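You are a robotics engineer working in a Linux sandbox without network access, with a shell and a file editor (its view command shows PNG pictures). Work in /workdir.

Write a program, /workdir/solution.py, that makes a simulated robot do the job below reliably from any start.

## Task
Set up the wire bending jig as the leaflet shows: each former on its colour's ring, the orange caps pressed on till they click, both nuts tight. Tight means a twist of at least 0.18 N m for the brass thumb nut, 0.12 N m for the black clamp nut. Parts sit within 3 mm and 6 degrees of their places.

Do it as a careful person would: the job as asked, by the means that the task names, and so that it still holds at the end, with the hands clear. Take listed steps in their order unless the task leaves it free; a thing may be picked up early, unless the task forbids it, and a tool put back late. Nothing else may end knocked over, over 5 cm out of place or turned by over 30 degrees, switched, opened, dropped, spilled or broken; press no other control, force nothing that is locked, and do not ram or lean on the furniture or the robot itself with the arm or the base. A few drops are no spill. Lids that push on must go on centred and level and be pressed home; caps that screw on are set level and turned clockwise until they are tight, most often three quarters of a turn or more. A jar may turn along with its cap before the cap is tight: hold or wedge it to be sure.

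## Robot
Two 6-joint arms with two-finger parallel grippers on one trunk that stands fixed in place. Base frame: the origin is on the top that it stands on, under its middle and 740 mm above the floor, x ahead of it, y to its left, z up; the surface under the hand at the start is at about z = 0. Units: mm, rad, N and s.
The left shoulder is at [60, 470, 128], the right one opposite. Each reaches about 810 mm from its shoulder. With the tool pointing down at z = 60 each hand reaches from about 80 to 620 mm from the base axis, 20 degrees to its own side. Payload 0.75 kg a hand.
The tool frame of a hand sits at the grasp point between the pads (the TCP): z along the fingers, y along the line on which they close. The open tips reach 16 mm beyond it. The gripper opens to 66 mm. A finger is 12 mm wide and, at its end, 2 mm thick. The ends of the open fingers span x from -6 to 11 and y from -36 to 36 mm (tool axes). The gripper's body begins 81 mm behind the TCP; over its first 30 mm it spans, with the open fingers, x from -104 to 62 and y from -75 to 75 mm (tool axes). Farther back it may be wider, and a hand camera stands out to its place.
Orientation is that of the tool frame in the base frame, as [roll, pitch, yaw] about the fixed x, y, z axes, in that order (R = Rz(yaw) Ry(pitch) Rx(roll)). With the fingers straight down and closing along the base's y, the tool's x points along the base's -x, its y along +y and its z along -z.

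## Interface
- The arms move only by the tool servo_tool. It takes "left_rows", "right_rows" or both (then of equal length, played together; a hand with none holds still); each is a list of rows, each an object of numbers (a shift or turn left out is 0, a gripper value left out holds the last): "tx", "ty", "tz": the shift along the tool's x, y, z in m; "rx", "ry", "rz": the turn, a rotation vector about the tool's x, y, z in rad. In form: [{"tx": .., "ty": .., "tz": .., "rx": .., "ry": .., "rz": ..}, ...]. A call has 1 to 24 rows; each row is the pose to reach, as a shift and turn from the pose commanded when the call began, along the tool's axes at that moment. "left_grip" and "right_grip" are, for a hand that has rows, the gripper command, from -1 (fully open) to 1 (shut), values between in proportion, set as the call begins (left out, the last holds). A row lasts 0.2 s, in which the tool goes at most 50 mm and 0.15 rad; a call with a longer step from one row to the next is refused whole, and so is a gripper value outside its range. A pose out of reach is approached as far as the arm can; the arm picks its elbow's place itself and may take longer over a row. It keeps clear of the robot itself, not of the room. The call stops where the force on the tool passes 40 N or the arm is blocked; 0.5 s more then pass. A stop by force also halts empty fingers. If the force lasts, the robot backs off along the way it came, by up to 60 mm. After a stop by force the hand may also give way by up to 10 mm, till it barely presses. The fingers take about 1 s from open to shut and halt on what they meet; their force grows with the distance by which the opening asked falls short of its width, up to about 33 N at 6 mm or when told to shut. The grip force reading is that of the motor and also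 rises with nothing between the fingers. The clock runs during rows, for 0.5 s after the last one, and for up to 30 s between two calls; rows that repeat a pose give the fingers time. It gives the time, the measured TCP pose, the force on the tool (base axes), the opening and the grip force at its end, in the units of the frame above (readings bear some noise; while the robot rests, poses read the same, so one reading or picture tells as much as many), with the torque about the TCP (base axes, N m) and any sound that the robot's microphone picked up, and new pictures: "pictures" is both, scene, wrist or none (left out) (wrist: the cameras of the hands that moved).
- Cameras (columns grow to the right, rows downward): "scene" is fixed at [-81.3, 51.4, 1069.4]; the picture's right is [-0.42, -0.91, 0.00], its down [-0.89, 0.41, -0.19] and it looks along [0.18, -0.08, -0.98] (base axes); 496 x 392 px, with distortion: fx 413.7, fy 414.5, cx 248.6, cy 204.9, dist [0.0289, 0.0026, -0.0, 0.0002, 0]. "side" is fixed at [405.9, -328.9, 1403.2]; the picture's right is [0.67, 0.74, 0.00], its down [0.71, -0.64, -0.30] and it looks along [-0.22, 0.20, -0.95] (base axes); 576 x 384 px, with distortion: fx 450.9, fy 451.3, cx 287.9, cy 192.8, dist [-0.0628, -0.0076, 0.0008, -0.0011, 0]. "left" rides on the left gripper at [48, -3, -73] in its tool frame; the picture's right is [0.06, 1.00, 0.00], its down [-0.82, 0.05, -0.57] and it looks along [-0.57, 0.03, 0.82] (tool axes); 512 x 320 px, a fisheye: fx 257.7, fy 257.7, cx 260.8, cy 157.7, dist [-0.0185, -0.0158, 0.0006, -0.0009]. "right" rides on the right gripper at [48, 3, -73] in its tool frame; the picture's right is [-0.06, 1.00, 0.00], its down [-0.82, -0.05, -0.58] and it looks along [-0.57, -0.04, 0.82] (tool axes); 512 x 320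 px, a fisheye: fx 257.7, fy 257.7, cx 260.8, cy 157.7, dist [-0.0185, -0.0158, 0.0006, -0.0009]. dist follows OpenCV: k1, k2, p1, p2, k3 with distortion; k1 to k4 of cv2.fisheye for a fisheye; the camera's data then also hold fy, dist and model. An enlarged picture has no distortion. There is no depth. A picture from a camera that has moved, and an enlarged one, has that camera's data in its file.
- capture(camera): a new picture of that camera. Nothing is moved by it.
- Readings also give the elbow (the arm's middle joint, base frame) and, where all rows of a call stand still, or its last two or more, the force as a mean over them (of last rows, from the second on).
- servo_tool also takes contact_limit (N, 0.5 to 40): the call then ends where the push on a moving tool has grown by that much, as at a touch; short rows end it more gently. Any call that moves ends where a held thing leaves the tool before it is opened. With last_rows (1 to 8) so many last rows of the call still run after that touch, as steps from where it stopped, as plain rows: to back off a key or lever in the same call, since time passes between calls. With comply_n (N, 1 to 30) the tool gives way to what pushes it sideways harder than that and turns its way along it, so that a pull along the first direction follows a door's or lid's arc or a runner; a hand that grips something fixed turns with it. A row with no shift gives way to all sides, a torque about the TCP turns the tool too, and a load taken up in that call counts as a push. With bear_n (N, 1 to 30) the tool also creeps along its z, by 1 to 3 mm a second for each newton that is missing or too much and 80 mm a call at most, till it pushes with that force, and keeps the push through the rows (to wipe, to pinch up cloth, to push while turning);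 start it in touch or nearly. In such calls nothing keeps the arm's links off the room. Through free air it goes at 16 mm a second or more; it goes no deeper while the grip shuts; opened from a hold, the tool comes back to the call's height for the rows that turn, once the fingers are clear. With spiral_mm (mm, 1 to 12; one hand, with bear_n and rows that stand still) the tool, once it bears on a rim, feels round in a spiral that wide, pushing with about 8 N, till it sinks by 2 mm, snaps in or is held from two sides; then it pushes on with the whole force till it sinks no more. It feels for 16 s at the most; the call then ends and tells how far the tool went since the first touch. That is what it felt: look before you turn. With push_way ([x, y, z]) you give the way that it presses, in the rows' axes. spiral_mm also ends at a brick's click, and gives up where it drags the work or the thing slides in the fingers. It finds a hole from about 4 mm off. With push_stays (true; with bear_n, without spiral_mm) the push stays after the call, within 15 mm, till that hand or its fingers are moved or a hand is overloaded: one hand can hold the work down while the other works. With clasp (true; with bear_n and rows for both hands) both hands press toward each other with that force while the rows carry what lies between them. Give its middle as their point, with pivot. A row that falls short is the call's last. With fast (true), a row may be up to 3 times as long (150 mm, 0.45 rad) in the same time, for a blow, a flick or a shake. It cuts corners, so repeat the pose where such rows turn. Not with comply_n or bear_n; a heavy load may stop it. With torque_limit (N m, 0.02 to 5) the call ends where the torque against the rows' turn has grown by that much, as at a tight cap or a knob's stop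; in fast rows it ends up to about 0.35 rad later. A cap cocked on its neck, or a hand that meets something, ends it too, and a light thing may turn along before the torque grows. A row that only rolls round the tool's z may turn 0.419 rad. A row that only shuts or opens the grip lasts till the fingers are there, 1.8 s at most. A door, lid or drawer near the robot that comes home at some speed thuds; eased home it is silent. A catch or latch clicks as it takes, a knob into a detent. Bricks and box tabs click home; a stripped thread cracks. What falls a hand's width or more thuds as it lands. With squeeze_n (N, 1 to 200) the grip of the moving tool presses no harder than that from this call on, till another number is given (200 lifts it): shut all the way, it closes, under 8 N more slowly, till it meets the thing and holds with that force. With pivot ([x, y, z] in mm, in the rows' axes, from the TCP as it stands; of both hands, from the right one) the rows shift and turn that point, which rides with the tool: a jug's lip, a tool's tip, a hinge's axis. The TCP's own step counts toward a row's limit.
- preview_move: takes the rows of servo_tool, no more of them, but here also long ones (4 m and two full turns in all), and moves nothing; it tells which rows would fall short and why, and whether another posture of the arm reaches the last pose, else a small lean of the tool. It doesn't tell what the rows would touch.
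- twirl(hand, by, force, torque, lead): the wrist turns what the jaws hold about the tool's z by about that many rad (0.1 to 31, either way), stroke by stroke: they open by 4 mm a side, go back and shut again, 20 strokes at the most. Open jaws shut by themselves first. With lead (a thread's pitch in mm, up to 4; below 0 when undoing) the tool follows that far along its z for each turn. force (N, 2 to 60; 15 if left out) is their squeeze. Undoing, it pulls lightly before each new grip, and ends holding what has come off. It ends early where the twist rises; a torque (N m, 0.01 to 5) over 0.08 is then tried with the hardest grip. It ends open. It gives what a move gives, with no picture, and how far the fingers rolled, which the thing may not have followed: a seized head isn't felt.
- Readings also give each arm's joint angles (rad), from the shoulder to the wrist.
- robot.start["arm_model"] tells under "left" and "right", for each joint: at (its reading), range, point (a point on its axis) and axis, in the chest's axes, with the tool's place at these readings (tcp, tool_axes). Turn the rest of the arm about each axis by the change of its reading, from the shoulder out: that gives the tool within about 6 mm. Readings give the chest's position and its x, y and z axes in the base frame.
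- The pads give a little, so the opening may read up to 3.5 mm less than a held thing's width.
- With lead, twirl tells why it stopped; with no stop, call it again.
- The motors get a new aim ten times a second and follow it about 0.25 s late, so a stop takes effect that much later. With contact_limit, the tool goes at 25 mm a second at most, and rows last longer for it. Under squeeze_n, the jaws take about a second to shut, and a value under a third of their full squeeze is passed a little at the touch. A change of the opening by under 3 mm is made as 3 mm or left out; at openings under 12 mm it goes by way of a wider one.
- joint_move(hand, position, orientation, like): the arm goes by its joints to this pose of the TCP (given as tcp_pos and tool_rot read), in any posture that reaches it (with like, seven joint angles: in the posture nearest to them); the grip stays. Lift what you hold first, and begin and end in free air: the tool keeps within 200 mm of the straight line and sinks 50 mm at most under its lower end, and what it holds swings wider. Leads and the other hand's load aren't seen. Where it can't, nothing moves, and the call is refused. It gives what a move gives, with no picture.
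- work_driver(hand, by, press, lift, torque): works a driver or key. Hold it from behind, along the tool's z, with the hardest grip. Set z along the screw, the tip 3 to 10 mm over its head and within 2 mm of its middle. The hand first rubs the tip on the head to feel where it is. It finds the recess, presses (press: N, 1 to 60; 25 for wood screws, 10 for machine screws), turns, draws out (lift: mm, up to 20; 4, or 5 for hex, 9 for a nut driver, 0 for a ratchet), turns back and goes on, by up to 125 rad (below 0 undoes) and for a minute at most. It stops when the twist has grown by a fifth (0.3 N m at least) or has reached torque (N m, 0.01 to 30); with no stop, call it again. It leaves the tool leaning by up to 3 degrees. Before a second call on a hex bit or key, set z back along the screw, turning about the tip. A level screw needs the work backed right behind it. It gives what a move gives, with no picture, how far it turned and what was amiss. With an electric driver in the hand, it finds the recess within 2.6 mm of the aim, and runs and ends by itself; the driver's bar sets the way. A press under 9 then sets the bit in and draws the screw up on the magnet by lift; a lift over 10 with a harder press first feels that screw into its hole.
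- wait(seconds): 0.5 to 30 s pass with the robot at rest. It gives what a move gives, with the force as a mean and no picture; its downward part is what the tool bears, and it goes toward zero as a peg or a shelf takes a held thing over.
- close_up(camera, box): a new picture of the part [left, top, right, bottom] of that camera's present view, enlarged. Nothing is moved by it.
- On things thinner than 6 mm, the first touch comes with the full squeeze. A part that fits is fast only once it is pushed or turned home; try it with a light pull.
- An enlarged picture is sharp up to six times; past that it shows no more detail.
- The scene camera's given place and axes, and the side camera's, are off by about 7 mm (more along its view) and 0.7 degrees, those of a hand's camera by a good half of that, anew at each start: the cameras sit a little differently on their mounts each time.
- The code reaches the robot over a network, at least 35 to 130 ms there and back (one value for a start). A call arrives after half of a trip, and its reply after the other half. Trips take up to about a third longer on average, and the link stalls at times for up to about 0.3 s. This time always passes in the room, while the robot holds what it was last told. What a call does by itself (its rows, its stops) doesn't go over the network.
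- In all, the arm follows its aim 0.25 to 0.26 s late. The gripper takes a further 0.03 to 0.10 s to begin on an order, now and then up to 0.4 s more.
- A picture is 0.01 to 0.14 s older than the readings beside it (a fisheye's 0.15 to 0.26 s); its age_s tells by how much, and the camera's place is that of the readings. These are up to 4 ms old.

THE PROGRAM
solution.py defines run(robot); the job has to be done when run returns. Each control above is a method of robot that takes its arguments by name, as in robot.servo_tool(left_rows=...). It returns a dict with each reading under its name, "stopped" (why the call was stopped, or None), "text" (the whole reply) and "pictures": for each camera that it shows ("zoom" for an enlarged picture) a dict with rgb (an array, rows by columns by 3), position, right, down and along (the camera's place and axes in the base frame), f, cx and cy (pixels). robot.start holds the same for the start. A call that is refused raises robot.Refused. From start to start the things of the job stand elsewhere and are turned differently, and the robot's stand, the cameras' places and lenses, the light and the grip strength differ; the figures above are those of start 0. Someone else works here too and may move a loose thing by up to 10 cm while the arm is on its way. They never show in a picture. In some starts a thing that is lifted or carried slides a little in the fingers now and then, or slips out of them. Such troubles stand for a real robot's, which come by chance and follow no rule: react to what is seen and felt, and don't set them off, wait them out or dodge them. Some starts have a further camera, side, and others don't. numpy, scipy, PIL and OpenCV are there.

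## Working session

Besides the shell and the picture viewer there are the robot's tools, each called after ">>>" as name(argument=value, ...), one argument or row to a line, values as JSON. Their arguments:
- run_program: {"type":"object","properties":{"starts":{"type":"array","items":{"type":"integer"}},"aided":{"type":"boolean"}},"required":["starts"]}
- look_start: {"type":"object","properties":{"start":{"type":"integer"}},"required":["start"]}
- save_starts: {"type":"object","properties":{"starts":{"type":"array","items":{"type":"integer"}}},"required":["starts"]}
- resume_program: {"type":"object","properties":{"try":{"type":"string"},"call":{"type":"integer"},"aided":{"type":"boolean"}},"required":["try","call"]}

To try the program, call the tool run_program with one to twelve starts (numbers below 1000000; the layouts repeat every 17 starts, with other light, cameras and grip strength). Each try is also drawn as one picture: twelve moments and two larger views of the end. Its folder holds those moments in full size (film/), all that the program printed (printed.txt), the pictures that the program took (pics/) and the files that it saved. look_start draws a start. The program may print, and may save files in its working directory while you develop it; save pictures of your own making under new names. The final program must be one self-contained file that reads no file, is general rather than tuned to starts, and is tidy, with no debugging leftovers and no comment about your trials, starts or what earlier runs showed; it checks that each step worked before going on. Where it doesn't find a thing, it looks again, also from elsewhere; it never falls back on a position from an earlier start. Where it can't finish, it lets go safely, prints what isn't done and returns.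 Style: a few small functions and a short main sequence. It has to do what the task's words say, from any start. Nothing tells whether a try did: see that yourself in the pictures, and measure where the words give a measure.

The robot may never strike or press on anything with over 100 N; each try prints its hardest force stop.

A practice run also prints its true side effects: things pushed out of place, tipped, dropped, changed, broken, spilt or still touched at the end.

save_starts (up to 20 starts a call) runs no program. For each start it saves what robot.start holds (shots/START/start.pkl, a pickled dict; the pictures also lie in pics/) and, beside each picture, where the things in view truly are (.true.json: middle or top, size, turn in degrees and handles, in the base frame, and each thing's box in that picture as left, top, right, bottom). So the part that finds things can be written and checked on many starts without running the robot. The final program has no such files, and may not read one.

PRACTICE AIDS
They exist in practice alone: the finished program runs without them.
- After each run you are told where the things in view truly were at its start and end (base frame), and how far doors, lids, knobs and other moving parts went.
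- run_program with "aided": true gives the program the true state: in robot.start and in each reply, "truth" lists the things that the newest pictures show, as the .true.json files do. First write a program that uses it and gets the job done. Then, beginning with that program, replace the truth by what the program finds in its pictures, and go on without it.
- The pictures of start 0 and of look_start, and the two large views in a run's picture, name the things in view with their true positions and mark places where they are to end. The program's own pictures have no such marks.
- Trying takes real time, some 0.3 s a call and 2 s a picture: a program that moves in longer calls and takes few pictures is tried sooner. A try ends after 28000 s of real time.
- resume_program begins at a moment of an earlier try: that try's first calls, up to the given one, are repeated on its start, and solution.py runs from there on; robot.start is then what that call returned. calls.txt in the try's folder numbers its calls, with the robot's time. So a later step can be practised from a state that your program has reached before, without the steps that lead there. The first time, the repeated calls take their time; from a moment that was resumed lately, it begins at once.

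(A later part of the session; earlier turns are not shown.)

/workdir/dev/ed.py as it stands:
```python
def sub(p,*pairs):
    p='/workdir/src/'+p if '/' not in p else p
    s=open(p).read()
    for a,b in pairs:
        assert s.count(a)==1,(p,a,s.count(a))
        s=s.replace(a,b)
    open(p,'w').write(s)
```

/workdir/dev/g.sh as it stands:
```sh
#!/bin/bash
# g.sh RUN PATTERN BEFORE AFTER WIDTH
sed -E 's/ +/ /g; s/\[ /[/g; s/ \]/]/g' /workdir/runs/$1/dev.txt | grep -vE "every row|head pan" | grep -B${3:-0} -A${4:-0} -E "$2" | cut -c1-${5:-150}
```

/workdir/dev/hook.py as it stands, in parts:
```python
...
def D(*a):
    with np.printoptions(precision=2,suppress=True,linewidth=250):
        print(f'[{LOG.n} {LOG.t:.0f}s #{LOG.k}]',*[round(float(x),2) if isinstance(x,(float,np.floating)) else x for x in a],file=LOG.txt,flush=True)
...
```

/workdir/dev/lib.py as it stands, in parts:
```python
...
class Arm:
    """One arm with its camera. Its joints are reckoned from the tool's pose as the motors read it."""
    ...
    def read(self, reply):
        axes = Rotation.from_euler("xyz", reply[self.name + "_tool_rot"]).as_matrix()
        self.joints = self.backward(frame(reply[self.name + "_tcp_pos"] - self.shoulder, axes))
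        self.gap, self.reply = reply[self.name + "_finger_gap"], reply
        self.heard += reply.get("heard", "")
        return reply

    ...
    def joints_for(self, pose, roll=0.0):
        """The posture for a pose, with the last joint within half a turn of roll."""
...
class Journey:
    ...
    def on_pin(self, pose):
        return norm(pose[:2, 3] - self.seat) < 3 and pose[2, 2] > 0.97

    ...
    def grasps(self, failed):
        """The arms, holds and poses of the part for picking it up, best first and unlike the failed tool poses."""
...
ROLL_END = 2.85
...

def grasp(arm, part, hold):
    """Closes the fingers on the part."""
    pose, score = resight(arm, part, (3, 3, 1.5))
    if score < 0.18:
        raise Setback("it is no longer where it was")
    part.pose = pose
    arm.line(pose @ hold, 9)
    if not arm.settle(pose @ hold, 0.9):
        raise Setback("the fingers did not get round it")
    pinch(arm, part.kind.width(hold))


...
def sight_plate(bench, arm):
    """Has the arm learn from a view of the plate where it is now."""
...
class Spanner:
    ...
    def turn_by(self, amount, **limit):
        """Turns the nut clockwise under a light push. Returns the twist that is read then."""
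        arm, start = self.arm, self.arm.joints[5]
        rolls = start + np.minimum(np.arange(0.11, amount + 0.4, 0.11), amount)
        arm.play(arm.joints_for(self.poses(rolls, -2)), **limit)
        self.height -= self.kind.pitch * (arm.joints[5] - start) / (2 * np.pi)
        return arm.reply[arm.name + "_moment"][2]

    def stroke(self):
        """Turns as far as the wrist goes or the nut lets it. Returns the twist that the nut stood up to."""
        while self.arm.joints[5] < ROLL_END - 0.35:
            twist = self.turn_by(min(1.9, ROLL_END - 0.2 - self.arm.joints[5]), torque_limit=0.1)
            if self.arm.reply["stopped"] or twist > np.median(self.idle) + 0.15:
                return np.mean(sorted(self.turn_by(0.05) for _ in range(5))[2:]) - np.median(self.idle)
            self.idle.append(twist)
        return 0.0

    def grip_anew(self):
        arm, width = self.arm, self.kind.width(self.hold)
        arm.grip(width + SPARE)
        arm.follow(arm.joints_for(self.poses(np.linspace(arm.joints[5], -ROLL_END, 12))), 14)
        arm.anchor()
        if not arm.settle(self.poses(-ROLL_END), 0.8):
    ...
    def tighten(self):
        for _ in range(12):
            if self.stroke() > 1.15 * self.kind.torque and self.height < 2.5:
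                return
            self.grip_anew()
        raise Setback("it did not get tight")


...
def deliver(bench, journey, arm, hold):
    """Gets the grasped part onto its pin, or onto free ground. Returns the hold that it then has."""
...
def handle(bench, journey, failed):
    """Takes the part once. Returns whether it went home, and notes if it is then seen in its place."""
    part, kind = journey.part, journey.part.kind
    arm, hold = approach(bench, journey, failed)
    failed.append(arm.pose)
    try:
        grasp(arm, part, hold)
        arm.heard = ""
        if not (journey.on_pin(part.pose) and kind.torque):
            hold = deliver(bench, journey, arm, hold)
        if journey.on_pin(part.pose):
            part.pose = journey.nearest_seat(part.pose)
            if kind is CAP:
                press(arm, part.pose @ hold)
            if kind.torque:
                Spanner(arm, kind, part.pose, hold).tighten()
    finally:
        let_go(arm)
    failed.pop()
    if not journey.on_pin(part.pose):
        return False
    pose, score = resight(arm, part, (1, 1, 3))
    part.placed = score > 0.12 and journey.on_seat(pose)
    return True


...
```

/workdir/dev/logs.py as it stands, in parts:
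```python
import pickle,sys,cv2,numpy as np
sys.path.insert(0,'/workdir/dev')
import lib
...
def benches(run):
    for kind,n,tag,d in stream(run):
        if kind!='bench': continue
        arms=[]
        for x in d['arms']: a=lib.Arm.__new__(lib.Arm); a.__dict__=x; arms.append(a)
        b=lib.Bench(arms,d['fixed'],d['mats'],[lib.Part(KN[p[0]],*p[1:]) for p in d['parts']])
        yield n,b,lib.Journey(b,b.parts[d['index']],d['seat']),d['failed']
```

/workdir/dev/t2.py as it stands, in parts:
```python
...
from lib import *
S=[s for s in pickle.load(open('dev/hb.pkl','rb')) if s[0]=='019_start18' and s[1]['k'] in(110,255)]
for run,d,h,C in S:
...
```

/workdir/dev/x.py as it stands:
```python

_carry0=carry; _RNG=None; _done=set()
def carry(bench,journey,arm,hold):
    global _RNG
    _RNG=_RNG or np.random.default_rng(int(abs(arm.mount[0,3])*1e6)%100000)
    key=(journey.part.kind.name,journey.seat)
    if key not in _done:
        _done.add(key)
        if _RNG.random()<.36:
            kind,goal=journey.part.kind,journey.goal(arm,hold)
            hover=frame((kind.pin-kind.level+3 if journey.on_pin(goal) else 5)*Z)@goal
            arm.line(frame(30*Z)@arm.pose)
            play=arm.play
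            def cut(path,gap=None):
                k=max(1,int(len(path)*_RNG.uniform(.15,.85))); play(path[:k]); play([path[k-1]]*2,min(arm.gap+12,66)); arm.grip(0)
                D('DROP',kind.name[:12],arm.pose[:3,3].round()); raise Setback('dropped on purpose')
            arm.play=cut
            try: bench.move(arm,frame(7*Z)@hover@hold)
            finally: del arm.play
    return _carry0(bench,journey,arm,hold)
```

>>> run_program(
  starts=[36,42,44,45,48,51,54,57],
  aided=true,
)

```text
start 36: the program ran to its end; ended at 1597 s after 1309 calls; force stops 0; side effects: none; picture: runs/021_start36/film.png
truly, at the start (base frame, mm): wire jig plate middle [330.0, -5.0, 35.0], turned -90.0 degrees; gold wire spool middle [479.0, 426.0, 15.0], turned 92.0 degrees; brown brake disc middle [275.0, 426.0, 5.0], turned -88.0 degrees; steel roller middle [321.0, 427.0, 7.0], turned 64.0 degrees; steel roller middle [424.0, 360.0, 17.0], turned -63.0 degrees; steel roller middle [456.0, 237.0, 17.0], turned -174.0 degrees; red former middle [420.0, -253.0, 20.0], turned -90.0 degrees; yellow former middle [422.0, -323.0, 20.0], turned -90.0 degrees; green former middle [448.0, -402.0, 20.0], turned -161.0 degrees; blue former middle [365.0, -411.0, 20.0], turned 1.0 degrees; purple former middle [487.0, -357.0, 9.0], turned 94.0 degrees; slotted wire guide middle [310.0, -280.0, 26.0], turned 0.0 degrees; brass thumb nut middle [481.0, 301.0, 8.0], turned 25.0 degrees; orange axle cap middle [412.0, 416.0, 8.0], turned 47.0 degrees; orange axle cap middle [417.0, 242.0, 18.0], turned 163.0 degrees; orange axle cap middle [371.0, 423.0, 8.0], turned -25.0 degrees
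truly, at the end (base frame, mm): wire jig plate middle [330.0, -5.0, 35.0], turned -90.0 degrees; gold wire spool middle [479.0, 426.0, 15.0], turned 92.0 degrees; brown brake disc middle [275.0, 426.0, 5.0], turned -88.0 degrees; steel roller middle [354.0, 4.0, 23.0], turned -159.0 degrees; steel roller middle [314.0, 30.0, 23.0], turned 128.0 degrees; steel roller middle [354.0, 53.0, 23.0], turned -6.0 degrees; red former middle [420.0, -253.0, 20.0], turned -90.0 degrees; yellow former middle [422.0, -323.0, 20.0], turned -90.0 degrees; green former middle [448.0, -402.0, 20.0], turned -161.0 degrees; blue former middle [365.0, -411.0, 20.0], turned 1.0 degrees; purple former middle [487.0, -357.0, 9.0], turned 94.0 degrees; slotted wire guide middle [290.0, 93.0, 32.0], turned 90.0 degrees; brass thumb nut middle [481.0, 301.0, 8.0], turned 25.0 degrees; orange axle cap middle [412.0, 416.0, 8.0], turned 47.0 degrees; orange axle cap middle [354.0, 3.0, 38.0], turned -23.0 degrees; orange axle cap middle [399.0, 342.0, 18.0], turned -81.0 degrees
CRASH  from chunks
    yield from chunks
    yield _floatstr(value)
          ~~~~~~~~~^^^^^^^
RecursionError: maximum recursion depth exceeded

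real 1818 cpu 40 pics 90

start 42: the program ran to its end; ended at 1427 s after 1195 calls; force stops 0; side effects: none; picture: runs/021_start42/film.png
truly, at the start (base frame, mm): wire jig plate middle [230.0, -5.0, 35.0], turned -90.0 degrees; gold wire spool middle [318.0, 363.0, 25.0], turned -90.0 degrees; brown brake disc middle [320.0, 297.0, 15.0], turned -90.0 degrees; steel roller middle [198.0, 421.0, 7.0], turned 161.0 degrees; steel roller middle [262.0, 385.0, 17.0], turned 6.0 degrees; steel roller middle [366.0, 200.0, 13.0], turned -19.0 degrees; red former middle [365.0, -194.0, 17.0], turned 64.0 degrees; yellow former middle [214.0, -427.0, 10.0], turned -5.0 degrees; green former middle [378.0, -397.0, 15.0], turned -50.0 degrees; blue former middle [316.0, -294.0, 20.0], turned -126.0 degrees; purple former middle [302.0, -391.0, 20.0], turned 53.0 degrees; slotted wire guide middle [397.0, -314.0, 7.0], turned -45.0 degrees; brass thumb nut middle [320.0, 237.0, 18.0], turned -90.0 degrees; orange axle cap middle [210.0, 365.0, 18.0], turned -90.0 degrees; orange axle cap middle [259.0, 426.0, 8.0], turned 47.0 degrees; orange axle cap middle [210.0, 245.0, 18.0], turned -90.0 degrees
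truly, at the end (base frame, mm): wire jig plate middle [228.0, -9.0, 35.0], turned -90.0 degrees; gold wire spool middle [318.0, 363.0, 25.0], turned -90.0 degrees; brown brake disc middle [320.0, 297.0, 15.0], turned -90.0 degrees; steel roller middle [198.0, 421.0, 7.0], turned 161.0 degrees; steel roller middle [262.0, 385.0, 17.0], turned 6.0 degrees; steel roller middle [366.0, 200.0, 13.0], turned -19.0 degrees; red former middle [365.0, -194.0, 17.0], turned 64.0 degrees; yellow former middle [214.0, -427.0, 10.0], turned -5.0 degrees; green former middle [378.0, -397.0, 15.0], turned -50.0 degrees; blue former middle [316.0, -294.0, 20.0], turned -126.0 degrees; purple former middle [302.0, -391.0, 20.0], turned 53.0 degrees; slotted wire guide middle [440.0, -326.0, 7.0], turned -136.0 degrees; brass thumb nut middle [320.0, 237.0, 18.0], turned -90.0 degrees; orange axle cap middle [210.0, 365.0, 18.0], turned -90.0 degrees; orange axle cap middle [259.0, 426.0, 8.0], turned 47.0 degrees; orange axle cap middle [210.0, 245.0, 18.0], turned -90.0 degrees
Trying the black clamp nut again: the right arm was stopped in row 19 (right hand): the held thing left the tool; the commanded pose is now the measured one.
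Trying the black clamp nut again: the right arm was stopped in row 5 (right hand): the held thing left the tool; the commanded pose is now the measured one.
Trying the black clamp nut again: the right arm was stopped in row 5 (right hand): the held thing left the tool; the commanded pose is now the measured one.
CRASH  from chunks
    yield from chunks
    yield _floatstr(value)
          ~~~~~~~~~^^^^^^^
RecursionError: maximum recursion depth exceeded

real 1834 cpu 42 pics 54

start 44: the program ran to its end; ended at 1459 s after 1206 calls; force stops 0; side effects: none; picture: runs/021_start44/film.png
truly, at the start (base frame, mm): wire jig plate middle [330.0, -105.0, 35.0], turned -90.0 degrees; gold wire spool middle [307.0, 330.0, 21.0], turned -120.0 degrees; brown brake disc middle [465.0, 299.0, 12.0], turned 81.0 degrees; steel roller middle [469.0, 163.0, 7.0], turned 125.0 degrees; steel roller middle [356.0, 212.0, 17.0], turned -92.0 degrees; steel roller middle [469.0, 235.0, 7.0], turned -122.0 degrees; red former middle [424.0, -346.0, 20.0], turned -93.0 degrees; yellow former middle [429.0, -483.0, 20.0], turned 114.0 degrees; green former middle [481.0, -372.0, 10.0], turned -122.0 degrees; blue former middle [328.0, -515.0, 15.0], turned -123.0 degrees; purple former middle [471.0, -431.0, 10.0], turned 60.0 degrees; slotted wire guide middle [283.0, -532.0, 16.0], turned 141.0 degrees; brass thumb nut middle [432.0, 111.0, 18.0], turned -141.0 degrees; orange axle cap middle [416.0, 320.0, 8.0], turned -22.0 degrees; orange axle cap middle [414.0, 268.0, 18.0], turned 56.0 degrees; orange axle cap middle [302.0, 154.0, 18.0], turned -92.0 degrees
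truly, at the end (base frame, mm): wire jig plate middle [330.0, -105.0, 35.0], turned -90.0 degrees; gold wire spool middle [307.0, 330.0, 21.0], turned -120.0 degrees; brown brake disc middle [465.0, 299.0, 12.0], turned 81.0 degrees; steel roller middle [469.0, 163.0, 7.0], turned 125.0 degrees; steel roller middle [354.0, -96.0, 23.0], turned -24.0 degrees; steel roller middle [376.0, -13.0, 23.0], turned -167.0 degrees; red former middle [424.0, -346.0, 20.0], turned -93.0 degrees; yellow former middle [429.0, -483.0, 20.0], turned 114.0 degrees; green former middle [481.0, -372.0, 10.0], turned -122.0 degrees; blue former middle [328.0, -515.0, 15.0], turned -123.0 degrees; purple former middle [471.0, -431.0, 10.0], turned 60.0 degrees; slotted wire guide middle [290.0, -7.0, 32.0], turned 90.0 degrees; brass thumb nut middle [432.0, 111.0, 18.0], turned -141.0 degrees; orange axle cap middle [416.0, 320.0, 8.0], turned -22.0 degrees; orange axle cap middle [414.0, 268.0, 18.0], turned 56.0 degrees; orange axle cap middle [302.0, 154.0, 18.0], turned -92.0 degrees
CRASH  from chunks
    yield from chunks
    yield _floatstr(value)
          ~~~~~~~~~^^^^^^^
RecursionError: maximum recursion depth exceeded

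real 1890 cpu 26 pics 64

start 45: the program ran to its end; ended at 1350 s after 1156 calls; force stops 0; side effects: none; picture: runs/021_start45/film.png
truly, at the start (base frame, mm): wire jig plate middle [230.0, -5.0, 35.0], turned -90.0 degrees; gold wire spool middle [265.0, 396.0, 25.0], turned -13.0 degrees; brown brake disc middle [320.0, 297.0, 15.0], turned -90.0 degrees; steel roller middle [378.0, 390.0, 7.0], turned -81.0 degrees; steel roller middle [371.0, 251.0, 12.0], turned 62.0 degrees; steel roller middle [349.0, 192.0, 7.0], turned -146.0 degrees; red former middle [320.0, -253.0, 20.0], turned -90.0 degrees; yellow former middle [270.0, -436.0, 10.0], turned -70.0 degrees; green former middle [378.0, -396.0, 10.0], turned -122.0 degrees; blue former middle [373.0, -291.0, 10.0], turned 28.0 degrees; purple former middle [345.0, -197.0, 10.0], turned 32.0 degrees; slotted wire guide middle [181.0, -447.0, 7.0], turned 0.0 degrees; brass thumb nut middle [371.0, 302.0, 10.0], turned -14.0 degrees; orange axle cap middle [210.0, 365.0, 18.0], turned -90.0 degrees; orange axle cap middle [164.0, 402.0, 9.0], turned -101.0 degrees; orange axle cap middle [210.0, 245.0, 18.0], turned -90.0 degrees
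truly, at the end (base frame, mm): wire jig plate middle [230.0, -5.0, 35.0], turned -90.0 degrees; gold wire spool middle [265.0, 396.0, 25.0], turned -13.0 degrees; brown brake disc middle [320.0, 297.0, 15.0], turned -90.0 degrees; steel roller middle [378.0, 390.0, 7.0], turned -81.0 degrees; steel roller middle [371.0, 251.0, 12.0], turned 62.0 degrees; steel roller middle [349.0, 192.0, 7.0], turned -146.0 degrees; red former middle [320.0, -253.0, 20.0], turned -90.0 degrees; yellow former middle [270.0, -436.0, 10.0], turned -70.0 degrees; green former middle [382.0, -394.0, 10.0], turned -119.0 degrees; blue former middle [373.0, -291.0, 10.0], turned 28.0 degrees; purple former middle [345.0, -197.0, 10.0], turned 32.0 degrees; slotted wire guide middle [303.0, -346.0, 17.0], turned 72.0 degrees; brass thumb nut middle [371.0, 302.0, 10.0], turned -14.0 degrees; orange axle cap middle [210.0, 365.0, 18.0], turned -90.0 degrees; orange axle cap middle [164.0, 402.0, 9.0], turned -101.0 degrees; orange axle cap middle [210.0, 245.0, 18.0], turned -90.0 degrees
CRASH  from chunks
    yield from chunks
    yield _floatstr(value)
          ~~~~~~~~~^^^^^^^
RecursionError: maximum recursion depth exceeded

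real 1638 cpu 34 pics 41

start 48: the program ran to its end; ended at 1064 s after 1053 calls; force stops 0; side effects: none; picture: runs/021_start48/film.png
truly, at the start (base frame, mm): wire jig plate middle [230.0, -5.0, 35.0], turned -90.0 degrees; gold wire spool middle [326.0, 398.0, 25.0], turned 61.0 degrees; brown brake disc middle [350.0, 290.0, 15.0], turned 153.0 degrees; steel roller middle [264.0, 375.0, 17.0], turned 99.0 degrees; steel roller middle [371.0, 211.0, 12.0], turned -49.0 degrees; steel roller middle [262.0, 245.0, 17.0], turned -90.0 degrees; red former middle [346.0, -228.0, 20.0], turned 32.0 degrees; yellow former middle [349.0, -317.0, 20.0], turned -81.0 degrees; green former middle [371.0, -417.0, 16.0], turned 80.0 degrees; blue former middle [320.0, -370.0, 20.0], turned -108.0 degrees; purple former middle [260.0, -310.0, 20.0], turned -90.0 degrees; slotted wire guide middle [210.0, -280.0, 26.0], turned 0.0 degrees; brass thumb nut middle [320.0, 237.0, 18.0], turned -90.0 degrees; orange axle cap middle [210.0, 365.0, 18.0], turned -90.0 degrees; orange axle cap middle [203.0, 425.0, 8.0], turned 51.0 degrees; orange axle cap middle [210.0, 245.0, 18.0], turned -90.0 degrees
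truly, at the end (base frame, mm): wire jig plate middle [230.0, -5.0, 35.0], turned -90.0 degrees; gold wire spool middle [326.0, 398.0, 25.0], turned 61.0 degrees; brown brake disc middle [350.0, 290.0, 15.0], turned 153.0 degrees; steel roller middle [264.0, 375.0, 17.0], turned 99.0 degrees; steel roller middle [371.0, 211.0, 12.0], turned -49.0 degrees; steel roller middle [262.0, 245.0, 17.0], turned -90.0 degrees; red former middle [346.0, -228.0, 20.0], turned 32.0 degrees; yellow former middle [349.0, -317.0, 20.0], turned -81.0 degrees; green former middle [371.0, -417.0, 16.0], turned 80.0 degrees; blue former middle [320.0, -370.0, 20.0], turned -108.0 degrees; purple former middle [260.0, -310.0, 20.0], turned -90.0 degrees; slotted wire guide middle [210.0, -280.0, 26.0], turned 0.0 degrees; brass thumb nut middle [320.0, 237.0, 18.0], turned -90.0 degrees; orange axle cap middle [210.0, 365.0, 18.0], turned -90.0 degrees; orange axle cap middle [203.0, 425.0, 8.0], turned 51.0 degrees; orange axle cap middle [210.0, 245.0, 18.0], turned -90.0 degrees
CRASH  from chunks
    yield from chunks
    yield _floatstr(value)
          ~~~~~~~~~^^^^^^^
RecursionError: maximum recursion depth exceeded

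real 1281 cpu 15 pics 34

start 51: the program ran to its end; ended at 1026 s after 1052 calls; force stops 0; side effects: none; picture: runs/021_start51/film.png
truly, at the start (base frame, mm): wire jig plate middle [230.0, -5.0, 35.0], turned -90.0 degrees; gold wire spool middle [370.0, 379.0, 22.0], turned -62.0 degrees; brown brake disc middle [296.0, 397.0, 15.0], turned -146.0 degrees; steel roller middle [234.0, 417.0, 12.0], turned 124.0 degrees; steel roller middle [167.0, 393.0, 7.0], turned 76.0 degrees; steel roller middle [262.0, 245.0, 17.0], turned -90.0 degrees; red former middle [347.0, -226.0, 20.0], turned 59.0 degrees; yellow former middle [381.0, -357.0, 10.0], turned 42.0 degrees; green former middle [341.0, -288.0, 20.0], turned -15.0 degrees; blue former middle [217.0, -427.0, 15.0], turned -29.0 degrees; purple former middle [320.0, -338.0, 20.0], turned -136.0 degrees; slotted wire guide middle [209.0, -282.0, 26.0], turned 2.0 degrees; brass thumb nut middle [376.0, 249.0, 8.0], turned 53.0 degrees; orange axle cap middle [376.0, 191.0, 8.0], turned 57.0 degrees; orange axle cap middle [316.0, 207.0, 18.0], turned -76.0 degrees; orange axle cap middle [210.0, 245.0, 18.0], turned -90.0 degrees
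truly, at the end (base frame, mm): wire jig plate middle [230.0, -5.0, 35.0], turned -90.0 degrees; gold wire spool middle [370.0, 379.0, 22.0], turned -62.0 degrees; brown brake disc middle [296.0, 397.0, 15.0], turned -146.0 degrees; steel roller middle [234.0, 417.0, 12.0], turned 124.0 degrees; steel roller middle [167.0, 393.0, 7.0], turned 76.0 degrees; steel roller middle [262.0, 245.0, 17.0], turned -90.0 degrees; red former middle [347.0, -226.0, 20.0], turned 59.0 degrees; yellow former middle [381.0, -357.0, 10.0], turned 42.0 degrees; green former middle [341.0, -288.0, 20.0], turned -15.0 degrees; blue former middle [217.0, -427.0, 15.0], turned -29.0 degrees; purple former middle [320.0, -338.0, 20.0], turned -136.0 degrees; slotted wire guide middle [209.0, -282.0, 26.0], turned 2.0 degrees; brass thumb nut middle [376.0, 249.0, 8.0], turned 53.0 degrees; orange axle cap middle [376.0, 191.0, 8.0], turned 57.0 degrees; orange axle cap middle [316.0, 207.0, 18.0], turned -76.0 degrees; orange axle cap middle [210.0, 245.0, 18.0], turned -90.0 degrees
CRASH  from chunks
    yield from chunks
    yield _floatstr(value)
          ~~~~~~~~~^^^^^^^
RecursionError: maximum recursion depth exceeded

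real 1340 cpu 14 pics 34

start 54: the program ran to its end; ended at 1450 s after 1224 calls; force stops 0; side effects: none; picture: runs/021_start54/film.png
truly, at the start (base frame, mm): wire jig plate middle [280.0, -105.0, 35.0], turned -90.0 degrees; gold wire spool middle [368.0, 263.0, 25.0], turned -90.0 degrees; brown brake disc middle [224.0, 315.0, 11.0], turned -130.0 degrees; steel roller middle [293.0, 326.0, 7.0], turned -62.0 degrees; steel roller middle [387.0, 325.0, 7.0], turned 65.0 degrees; steel roller middle [312.0, 145.0, 17.0], turned -90.0 degrees; red former middle [370.0, -353.0, 20.0], turned -90.0 degrees; yellow former middle [245.0, -537.0, 10.0], turned 108.0 degrees; green former middle [341.0, -527.0, 16.0], turned 10.0 degrees; blue former middle [429.0, -329.0, 10.0], turned -107.0 degrees; purple former middle [357.0, -439.0, 20.0], turned 59.0 degrees; slotted wire guide middle [260.0, -380.0, 26.0], turned 0.0 degrees; brass thumb nut middle [431.0, 259.0, 8.0], turned 177.0 degrees; orange axle cap middle [260.0, 265.0, 18.0], turned -90.0 degrees; orange axle cap middle [407.0, 208.0, 18.0], turned -129.0 degrees; orange axle cap middle [431.0, 149.0, 8.0], turned 175.0 degrees
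truly, at the end (base frame, mm): wire jig plate middle [280.0, -105.0, 35.0], turned -90.0 degrees; gold wire spool middle [368.0, 265.0, 25.0], turned -90.0 degrees; brown brake disc middle [224.0, 317.0, 11.0], turned -130.0 degrees; steel roller middle [320.0, 41.0, 23.0], turned -168.0 degrees; steel roller middle [304.0, -97.0, 23.0], turned -88.0 degrees; steel roller middle [310.0, 154.0, 17.0], turned -88.0 degrees; red former middle [370.0, -353.0, 20.0], turned -90.0 degrees; yellow former middle [245.0, -537.0, 10.0], turned 108.0 degrees; green former middle [341.0, -527.0, 16.0], turned 10.0 degrees; blue former middle [429.0, -329.0, 10.0], turned -107.0 degrees; purple former middle [357.0, -439.0, 20.0], turned 59.0 degrees; slotted wire guide middle [239.0, -7.0, 32.0], turned 90.0 degrees; brass thumb nut middle [431.0, 259.0, 8.0], turned 177.0 degrees; orange axle cap middle [260.0, 266.0, 18.0], turned -90.0 degrees; orange axle cap middle [407.0, 210.0, 18.0], turned -129.0 degrees; orange axle cap middle [431.0, 149.0, 8.0], turned 175.0 degrees
CRASH  from chunks
    yield from chunks
    yield _floatstr(value)
          ~~~~~~~~~^^^^^^^
RecursionError: maximum recursion depth exceeded

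real 1976 cpu 27 pics 64

start 57: the program ran to its end; ended at 1499 s after 1236 calls; force stops 0; side effects: none; picture: runs/021_start57/film.png
truly, at the start (base frame, mm): wire jig plate middle [330.0, -5.0, 35.0], turned -90.0 degrees; gold wire spool middle [443.0, 365.0, 25.0], turned 114.0 degrees; brown brake disc middle [472.0, 226.0, 11.0], turned -109.0 degrees; steel roller middle [287.0, 417.0, 12.0], turned 47.0 degrees; steel roller middle [468.0, 279.0, 13.0], turned -177.0 degrees; steel roller middle [362.0, 245.0, 17.0], turned -90.0 degrees; red former middle [408.0, -253.0, 20.0], turned -94.0 degrees; yellow former middle [299.0, -417.0, 17.0], turned 166.0 degrees; green former middle [399.0, -405.0, 20.0], turned -119.0 degrees; blue former middle [453.0, -428.0, 10.0], turned 135.0 degrees; purple former middle [474.0, -257.0, 10.0], turned -1.0 degrees; slotted wire guide middle [297.0, -273.0, 26.0], turned -4.0 degrees; brass thumb nut middle [420.0, 237.0, 18.0], turned -90.0 degrees; orange axle cap middle [384.0, 421.0, 8.0], turned 24.0 degrees; orange axle cap middle [339.0, 422.0, 8.0], turned 88.0 degrees; orange axle cap middle [310.0, 245.0, 18.0], turned -90.0 degrees
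truly, at the end (base frame, mm): wire jig plate middle [330.0, -5.0, 35.0], turned -90.0 degrees; gold wire spool middle [443.0, 365.0, 25.0], turned 114.0 degrees; brown brake disc middle [472.0, 226.0, 11.0], turned -109.0 degrees; steel roller middle [358.0, 125.0, 23.0], turned -53.0 degrees; steel roller middle [468.0, 279.0, 13.0], turned -177.0 degrees; steel roller middle [354.0, 3.0, 23.0], turned 81.0 degrees; red former middle [408.0, -253.0, 20.0], turned -94.0 degrees; yellow former middle [299.0, -417.0, 17.0], turned 166.0 degrees; green former middle [399.0, -405.0, 20.0], turned -119.0 degrees; blue former middle [453.0, -428.0, 10.0], turned 135.0 degrees; purple former middle [474.0, -257.0, 10.0], turned -1.0 degrees; slotted wire guide middle [290.0, 93.0, 32.0], turned -90.0 degrees; brass thumb nut middle [420.0, 237.0, 18.0], turned -90.0 degrees; orange axle cap middle [384.0, 421.0, 8.0], turned 24.0 degrees; orange axle cap middle [339.0, 422.0, 8.0], turned 88.0 degrees; orange axle cap middle [310.0, 245.0, 18.0], turned -90.0 degrees
Trying the steel roller again: the left arm was stopped in row 7 (left hand): the held thing left the tool; the commanded pose is now the measured one.
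CRASH  from chunks
    yield from chunks
    yield _floatstr(value)
          ~~~~~~~~~^^^^^^^
RecursionError: maximum recursion depth exceeded

real 2217 cpu 28 pics 68
```

```bash
cd /workdir; sed -i 's/; arm.grip(0)$/; play([path[k-1]]*4,0)/' dev/x.py; dev/g.sh 021_start42 "SETBACK" 7 1 120 | grep -v ">>" | head -40; dev/g.sh 021_start57 "SETBACK" 4 3 120 | grep -v ">>"
```

```text
[142 345s #37] roll 1.9 -0.98 2.04 M 0.05 23.4 [0.54 -0.07 -0.4]
[143 350s #37] roll 1.9 0.92 1.74 M 0.19 23.4 [1.1 0.09 -0.27]
[144 354s #37] roll 1.73 2.63 1.47 M 0.17 23.4 [1.11 -0.13 -0.26]
[144 354s #37] stroke 0.0 1.47 0.09
[151 378s #37] roll 1.9 -0.99 1.17 M 0.18 24.0 [0.18 0.49 -0.42]
[152 384s #37] roll 1.9 0.91 0.86 M 0.22 23.4 [-0.59 -0.43 -0.37]
[155 394s #37] SETBACK the right arm was stopped in row 19 (right hand): the held thing left the tool; the commanded pos
[159 402s #39] part black clamp nut [-54.17 -151.96 29.35] 0 0.43 TRUE
[162 409s #39] grasp right strain 0.36 lean 0.0 slant 0.0 own 163.37
[163 409s #40] resight 0.42 [-0.3 0.49 -0.37]
[165 412s #40] gripped 24.0 24.2 [-0.14 0.63 0. -0.12 -0.02 -0.24]
[166 412s #41] hold 0.27 [0.29 -0.08 -0.07]
[169 418s #41] SETBACK the right arm was stopped in row 5 (right hand): the held thing left the tool; the commanded pose
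[173 424s #43] part black clamp nut [-56.01 -151.93 29.49] 0 0.46 TRUE
[176 432s #43] grasp right strain 0.44 lean 0.0 slant 0.0 own 161.43
[177 432s #44] resight 0.37 [0.73 -0.25 -0.37]
[179 435s #44] gripped 24.0 24.2 [0.53 0. -0.13 0. -0.13 -0.18]
[180 435s #45] hold 0.24 [-0.24 -0.01 -0.05]
[183 441s #45] SETBACK the right arm was stopped in row 5 (right hand): the held thing left the tool; the commanded pose
[187 448s #47] part black clamp nut [-56.58 -151.96 28.93] 0 0.42 TRUE
[210 470s #57] resight 0.41 [1.14 -0.74 0.27]
[213 476s #57] gripped 24.7 26.0 [-0.05 0.08 0.27 -0. 0.18 -0.11]
[214 476s #58] hold 0.33 [-0.65 0.88 -0.08]
[217 481s #58] SETBACK the left arm was stopped in row 7 (left hand): the held thing left the tool; the commanded pose i
[221 488s #60] part steel roller [31.17 250.85 17.88] 0 0.47 TRUE [31. 251. 17.] 0
[224 493s #60] grasp left strain 0.28 lean 0.0 slant 0.0 own 192.57
[225 493s #61] resight 0.44 [0.02 -0.16 0.07]
```

```bash
cd /workdir && cat > /tmp/e.py <<'E'
import sys,re; sys.path.insert(0,'/workdir/dev')
from ed import sub
sub('h_job.py',
('''        """Turns as far as the wrist goes or the nut lets it. Returns the twist that the nut stood up to."""
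        while self.arm.joints[5] < ROLL_END - 0.35:
            twist = self.turn_by(min(1.9, ROLL_END - 0.2 - self.arm.joints[5]), torque_limit=0.1)
            if self.arm.reply["stopped"] or twist > np.median(self.idle) + 0.15:
                return np.mean(sorted(self.turn_by(0.05) for _ in range(5))[2:]) - np.median(self.idle)
            self.idle.append(twist)
''','''        """Turns as far as the wrist goes or the nut lets it. Returns the twist that the nut stood up to.

        The wrist eases back between calls, since the torque limit counts from the twist at which a call begins.
        """
        arm = self.arm
        while arm.joints[5] < ROLL_END - 0.35:
            twist = self.turn_by(min(1.9, ROLL_END - 0.2 - arm.joints[5]), torque_limit=0.1)
            if arm.reply["stopped"] or twist > np.median(self.idle) + 0.15:
                return np.mean(sorted(self.turn_by(0.05) for _ in range(5))[2:]) - np.median(self.idle)
            self.idle.append(twist)
            arm.play([arm.aim - 0.025 * np.eye(6)[5]])
            D('  eased',arm.reply[arm.name+'_moment'][2])  # DEV
'''),
('self.stroke() > 1.15 * self.kind.torque and self.height < 2.5','self.stroke() > self.kind.torque + 0.03 and self.height < 3'),
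('''    try:
        grasp(arm, part, hold)
''','''    if journey.on_pin(part.pose):
        sight_plate(bench, arm)
        part.pose[:2, 3] = journey.seat
    try:
        grasp(arm, part, hold)
'''))
sub('e_plan.py',('''        return norm(pose[:2, 3] - self.seat) < 3 and''','''        """Whether the part stands upright and nearer to its pin than it could beside it."""
        return norm(pose[:2, 3] - self.seat) < 8 and'''))
E
python3 /tmp/e.py; ./build.sh dev dev/x.py; cat > dev/t3.py <<'E'
import sys; sys.path.insert(0,'/workdir/dev')
from logs import *
import lib; from lib import *
def play(s,path,gap=None,**k): s.joints=s.aim=np.array(path[-1]); print(' play',len(path),s.pose[:3,3].round(),gap)
Arm.play=play; lib.D=print
exec(open('dev/x.py').read().replace('<.36','<1'),lib.__dict__)
n,b,j,f=[x for x in benches('019_start18') if x[0]==360][0]
arm,hold,pose=j.grasps([])[0]; j.part.pose=pose; arm.joints=arm.joints_for(pose@hold); arm.gap=0
try: lib.deliver(b,j,arm,hold)
except Setback as e: print(e)
E
python3 dev/t3.py
```

```text
 play 7 [-68. 449.  50.] None
 play 4 [-39. 407. 120.] None
 play 2 [-39. 407. 120.] 12
 play 4 [-39. 407. 120.] 0
DROP steel roller [-39. 407. 120.]
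dropped on purpose
```

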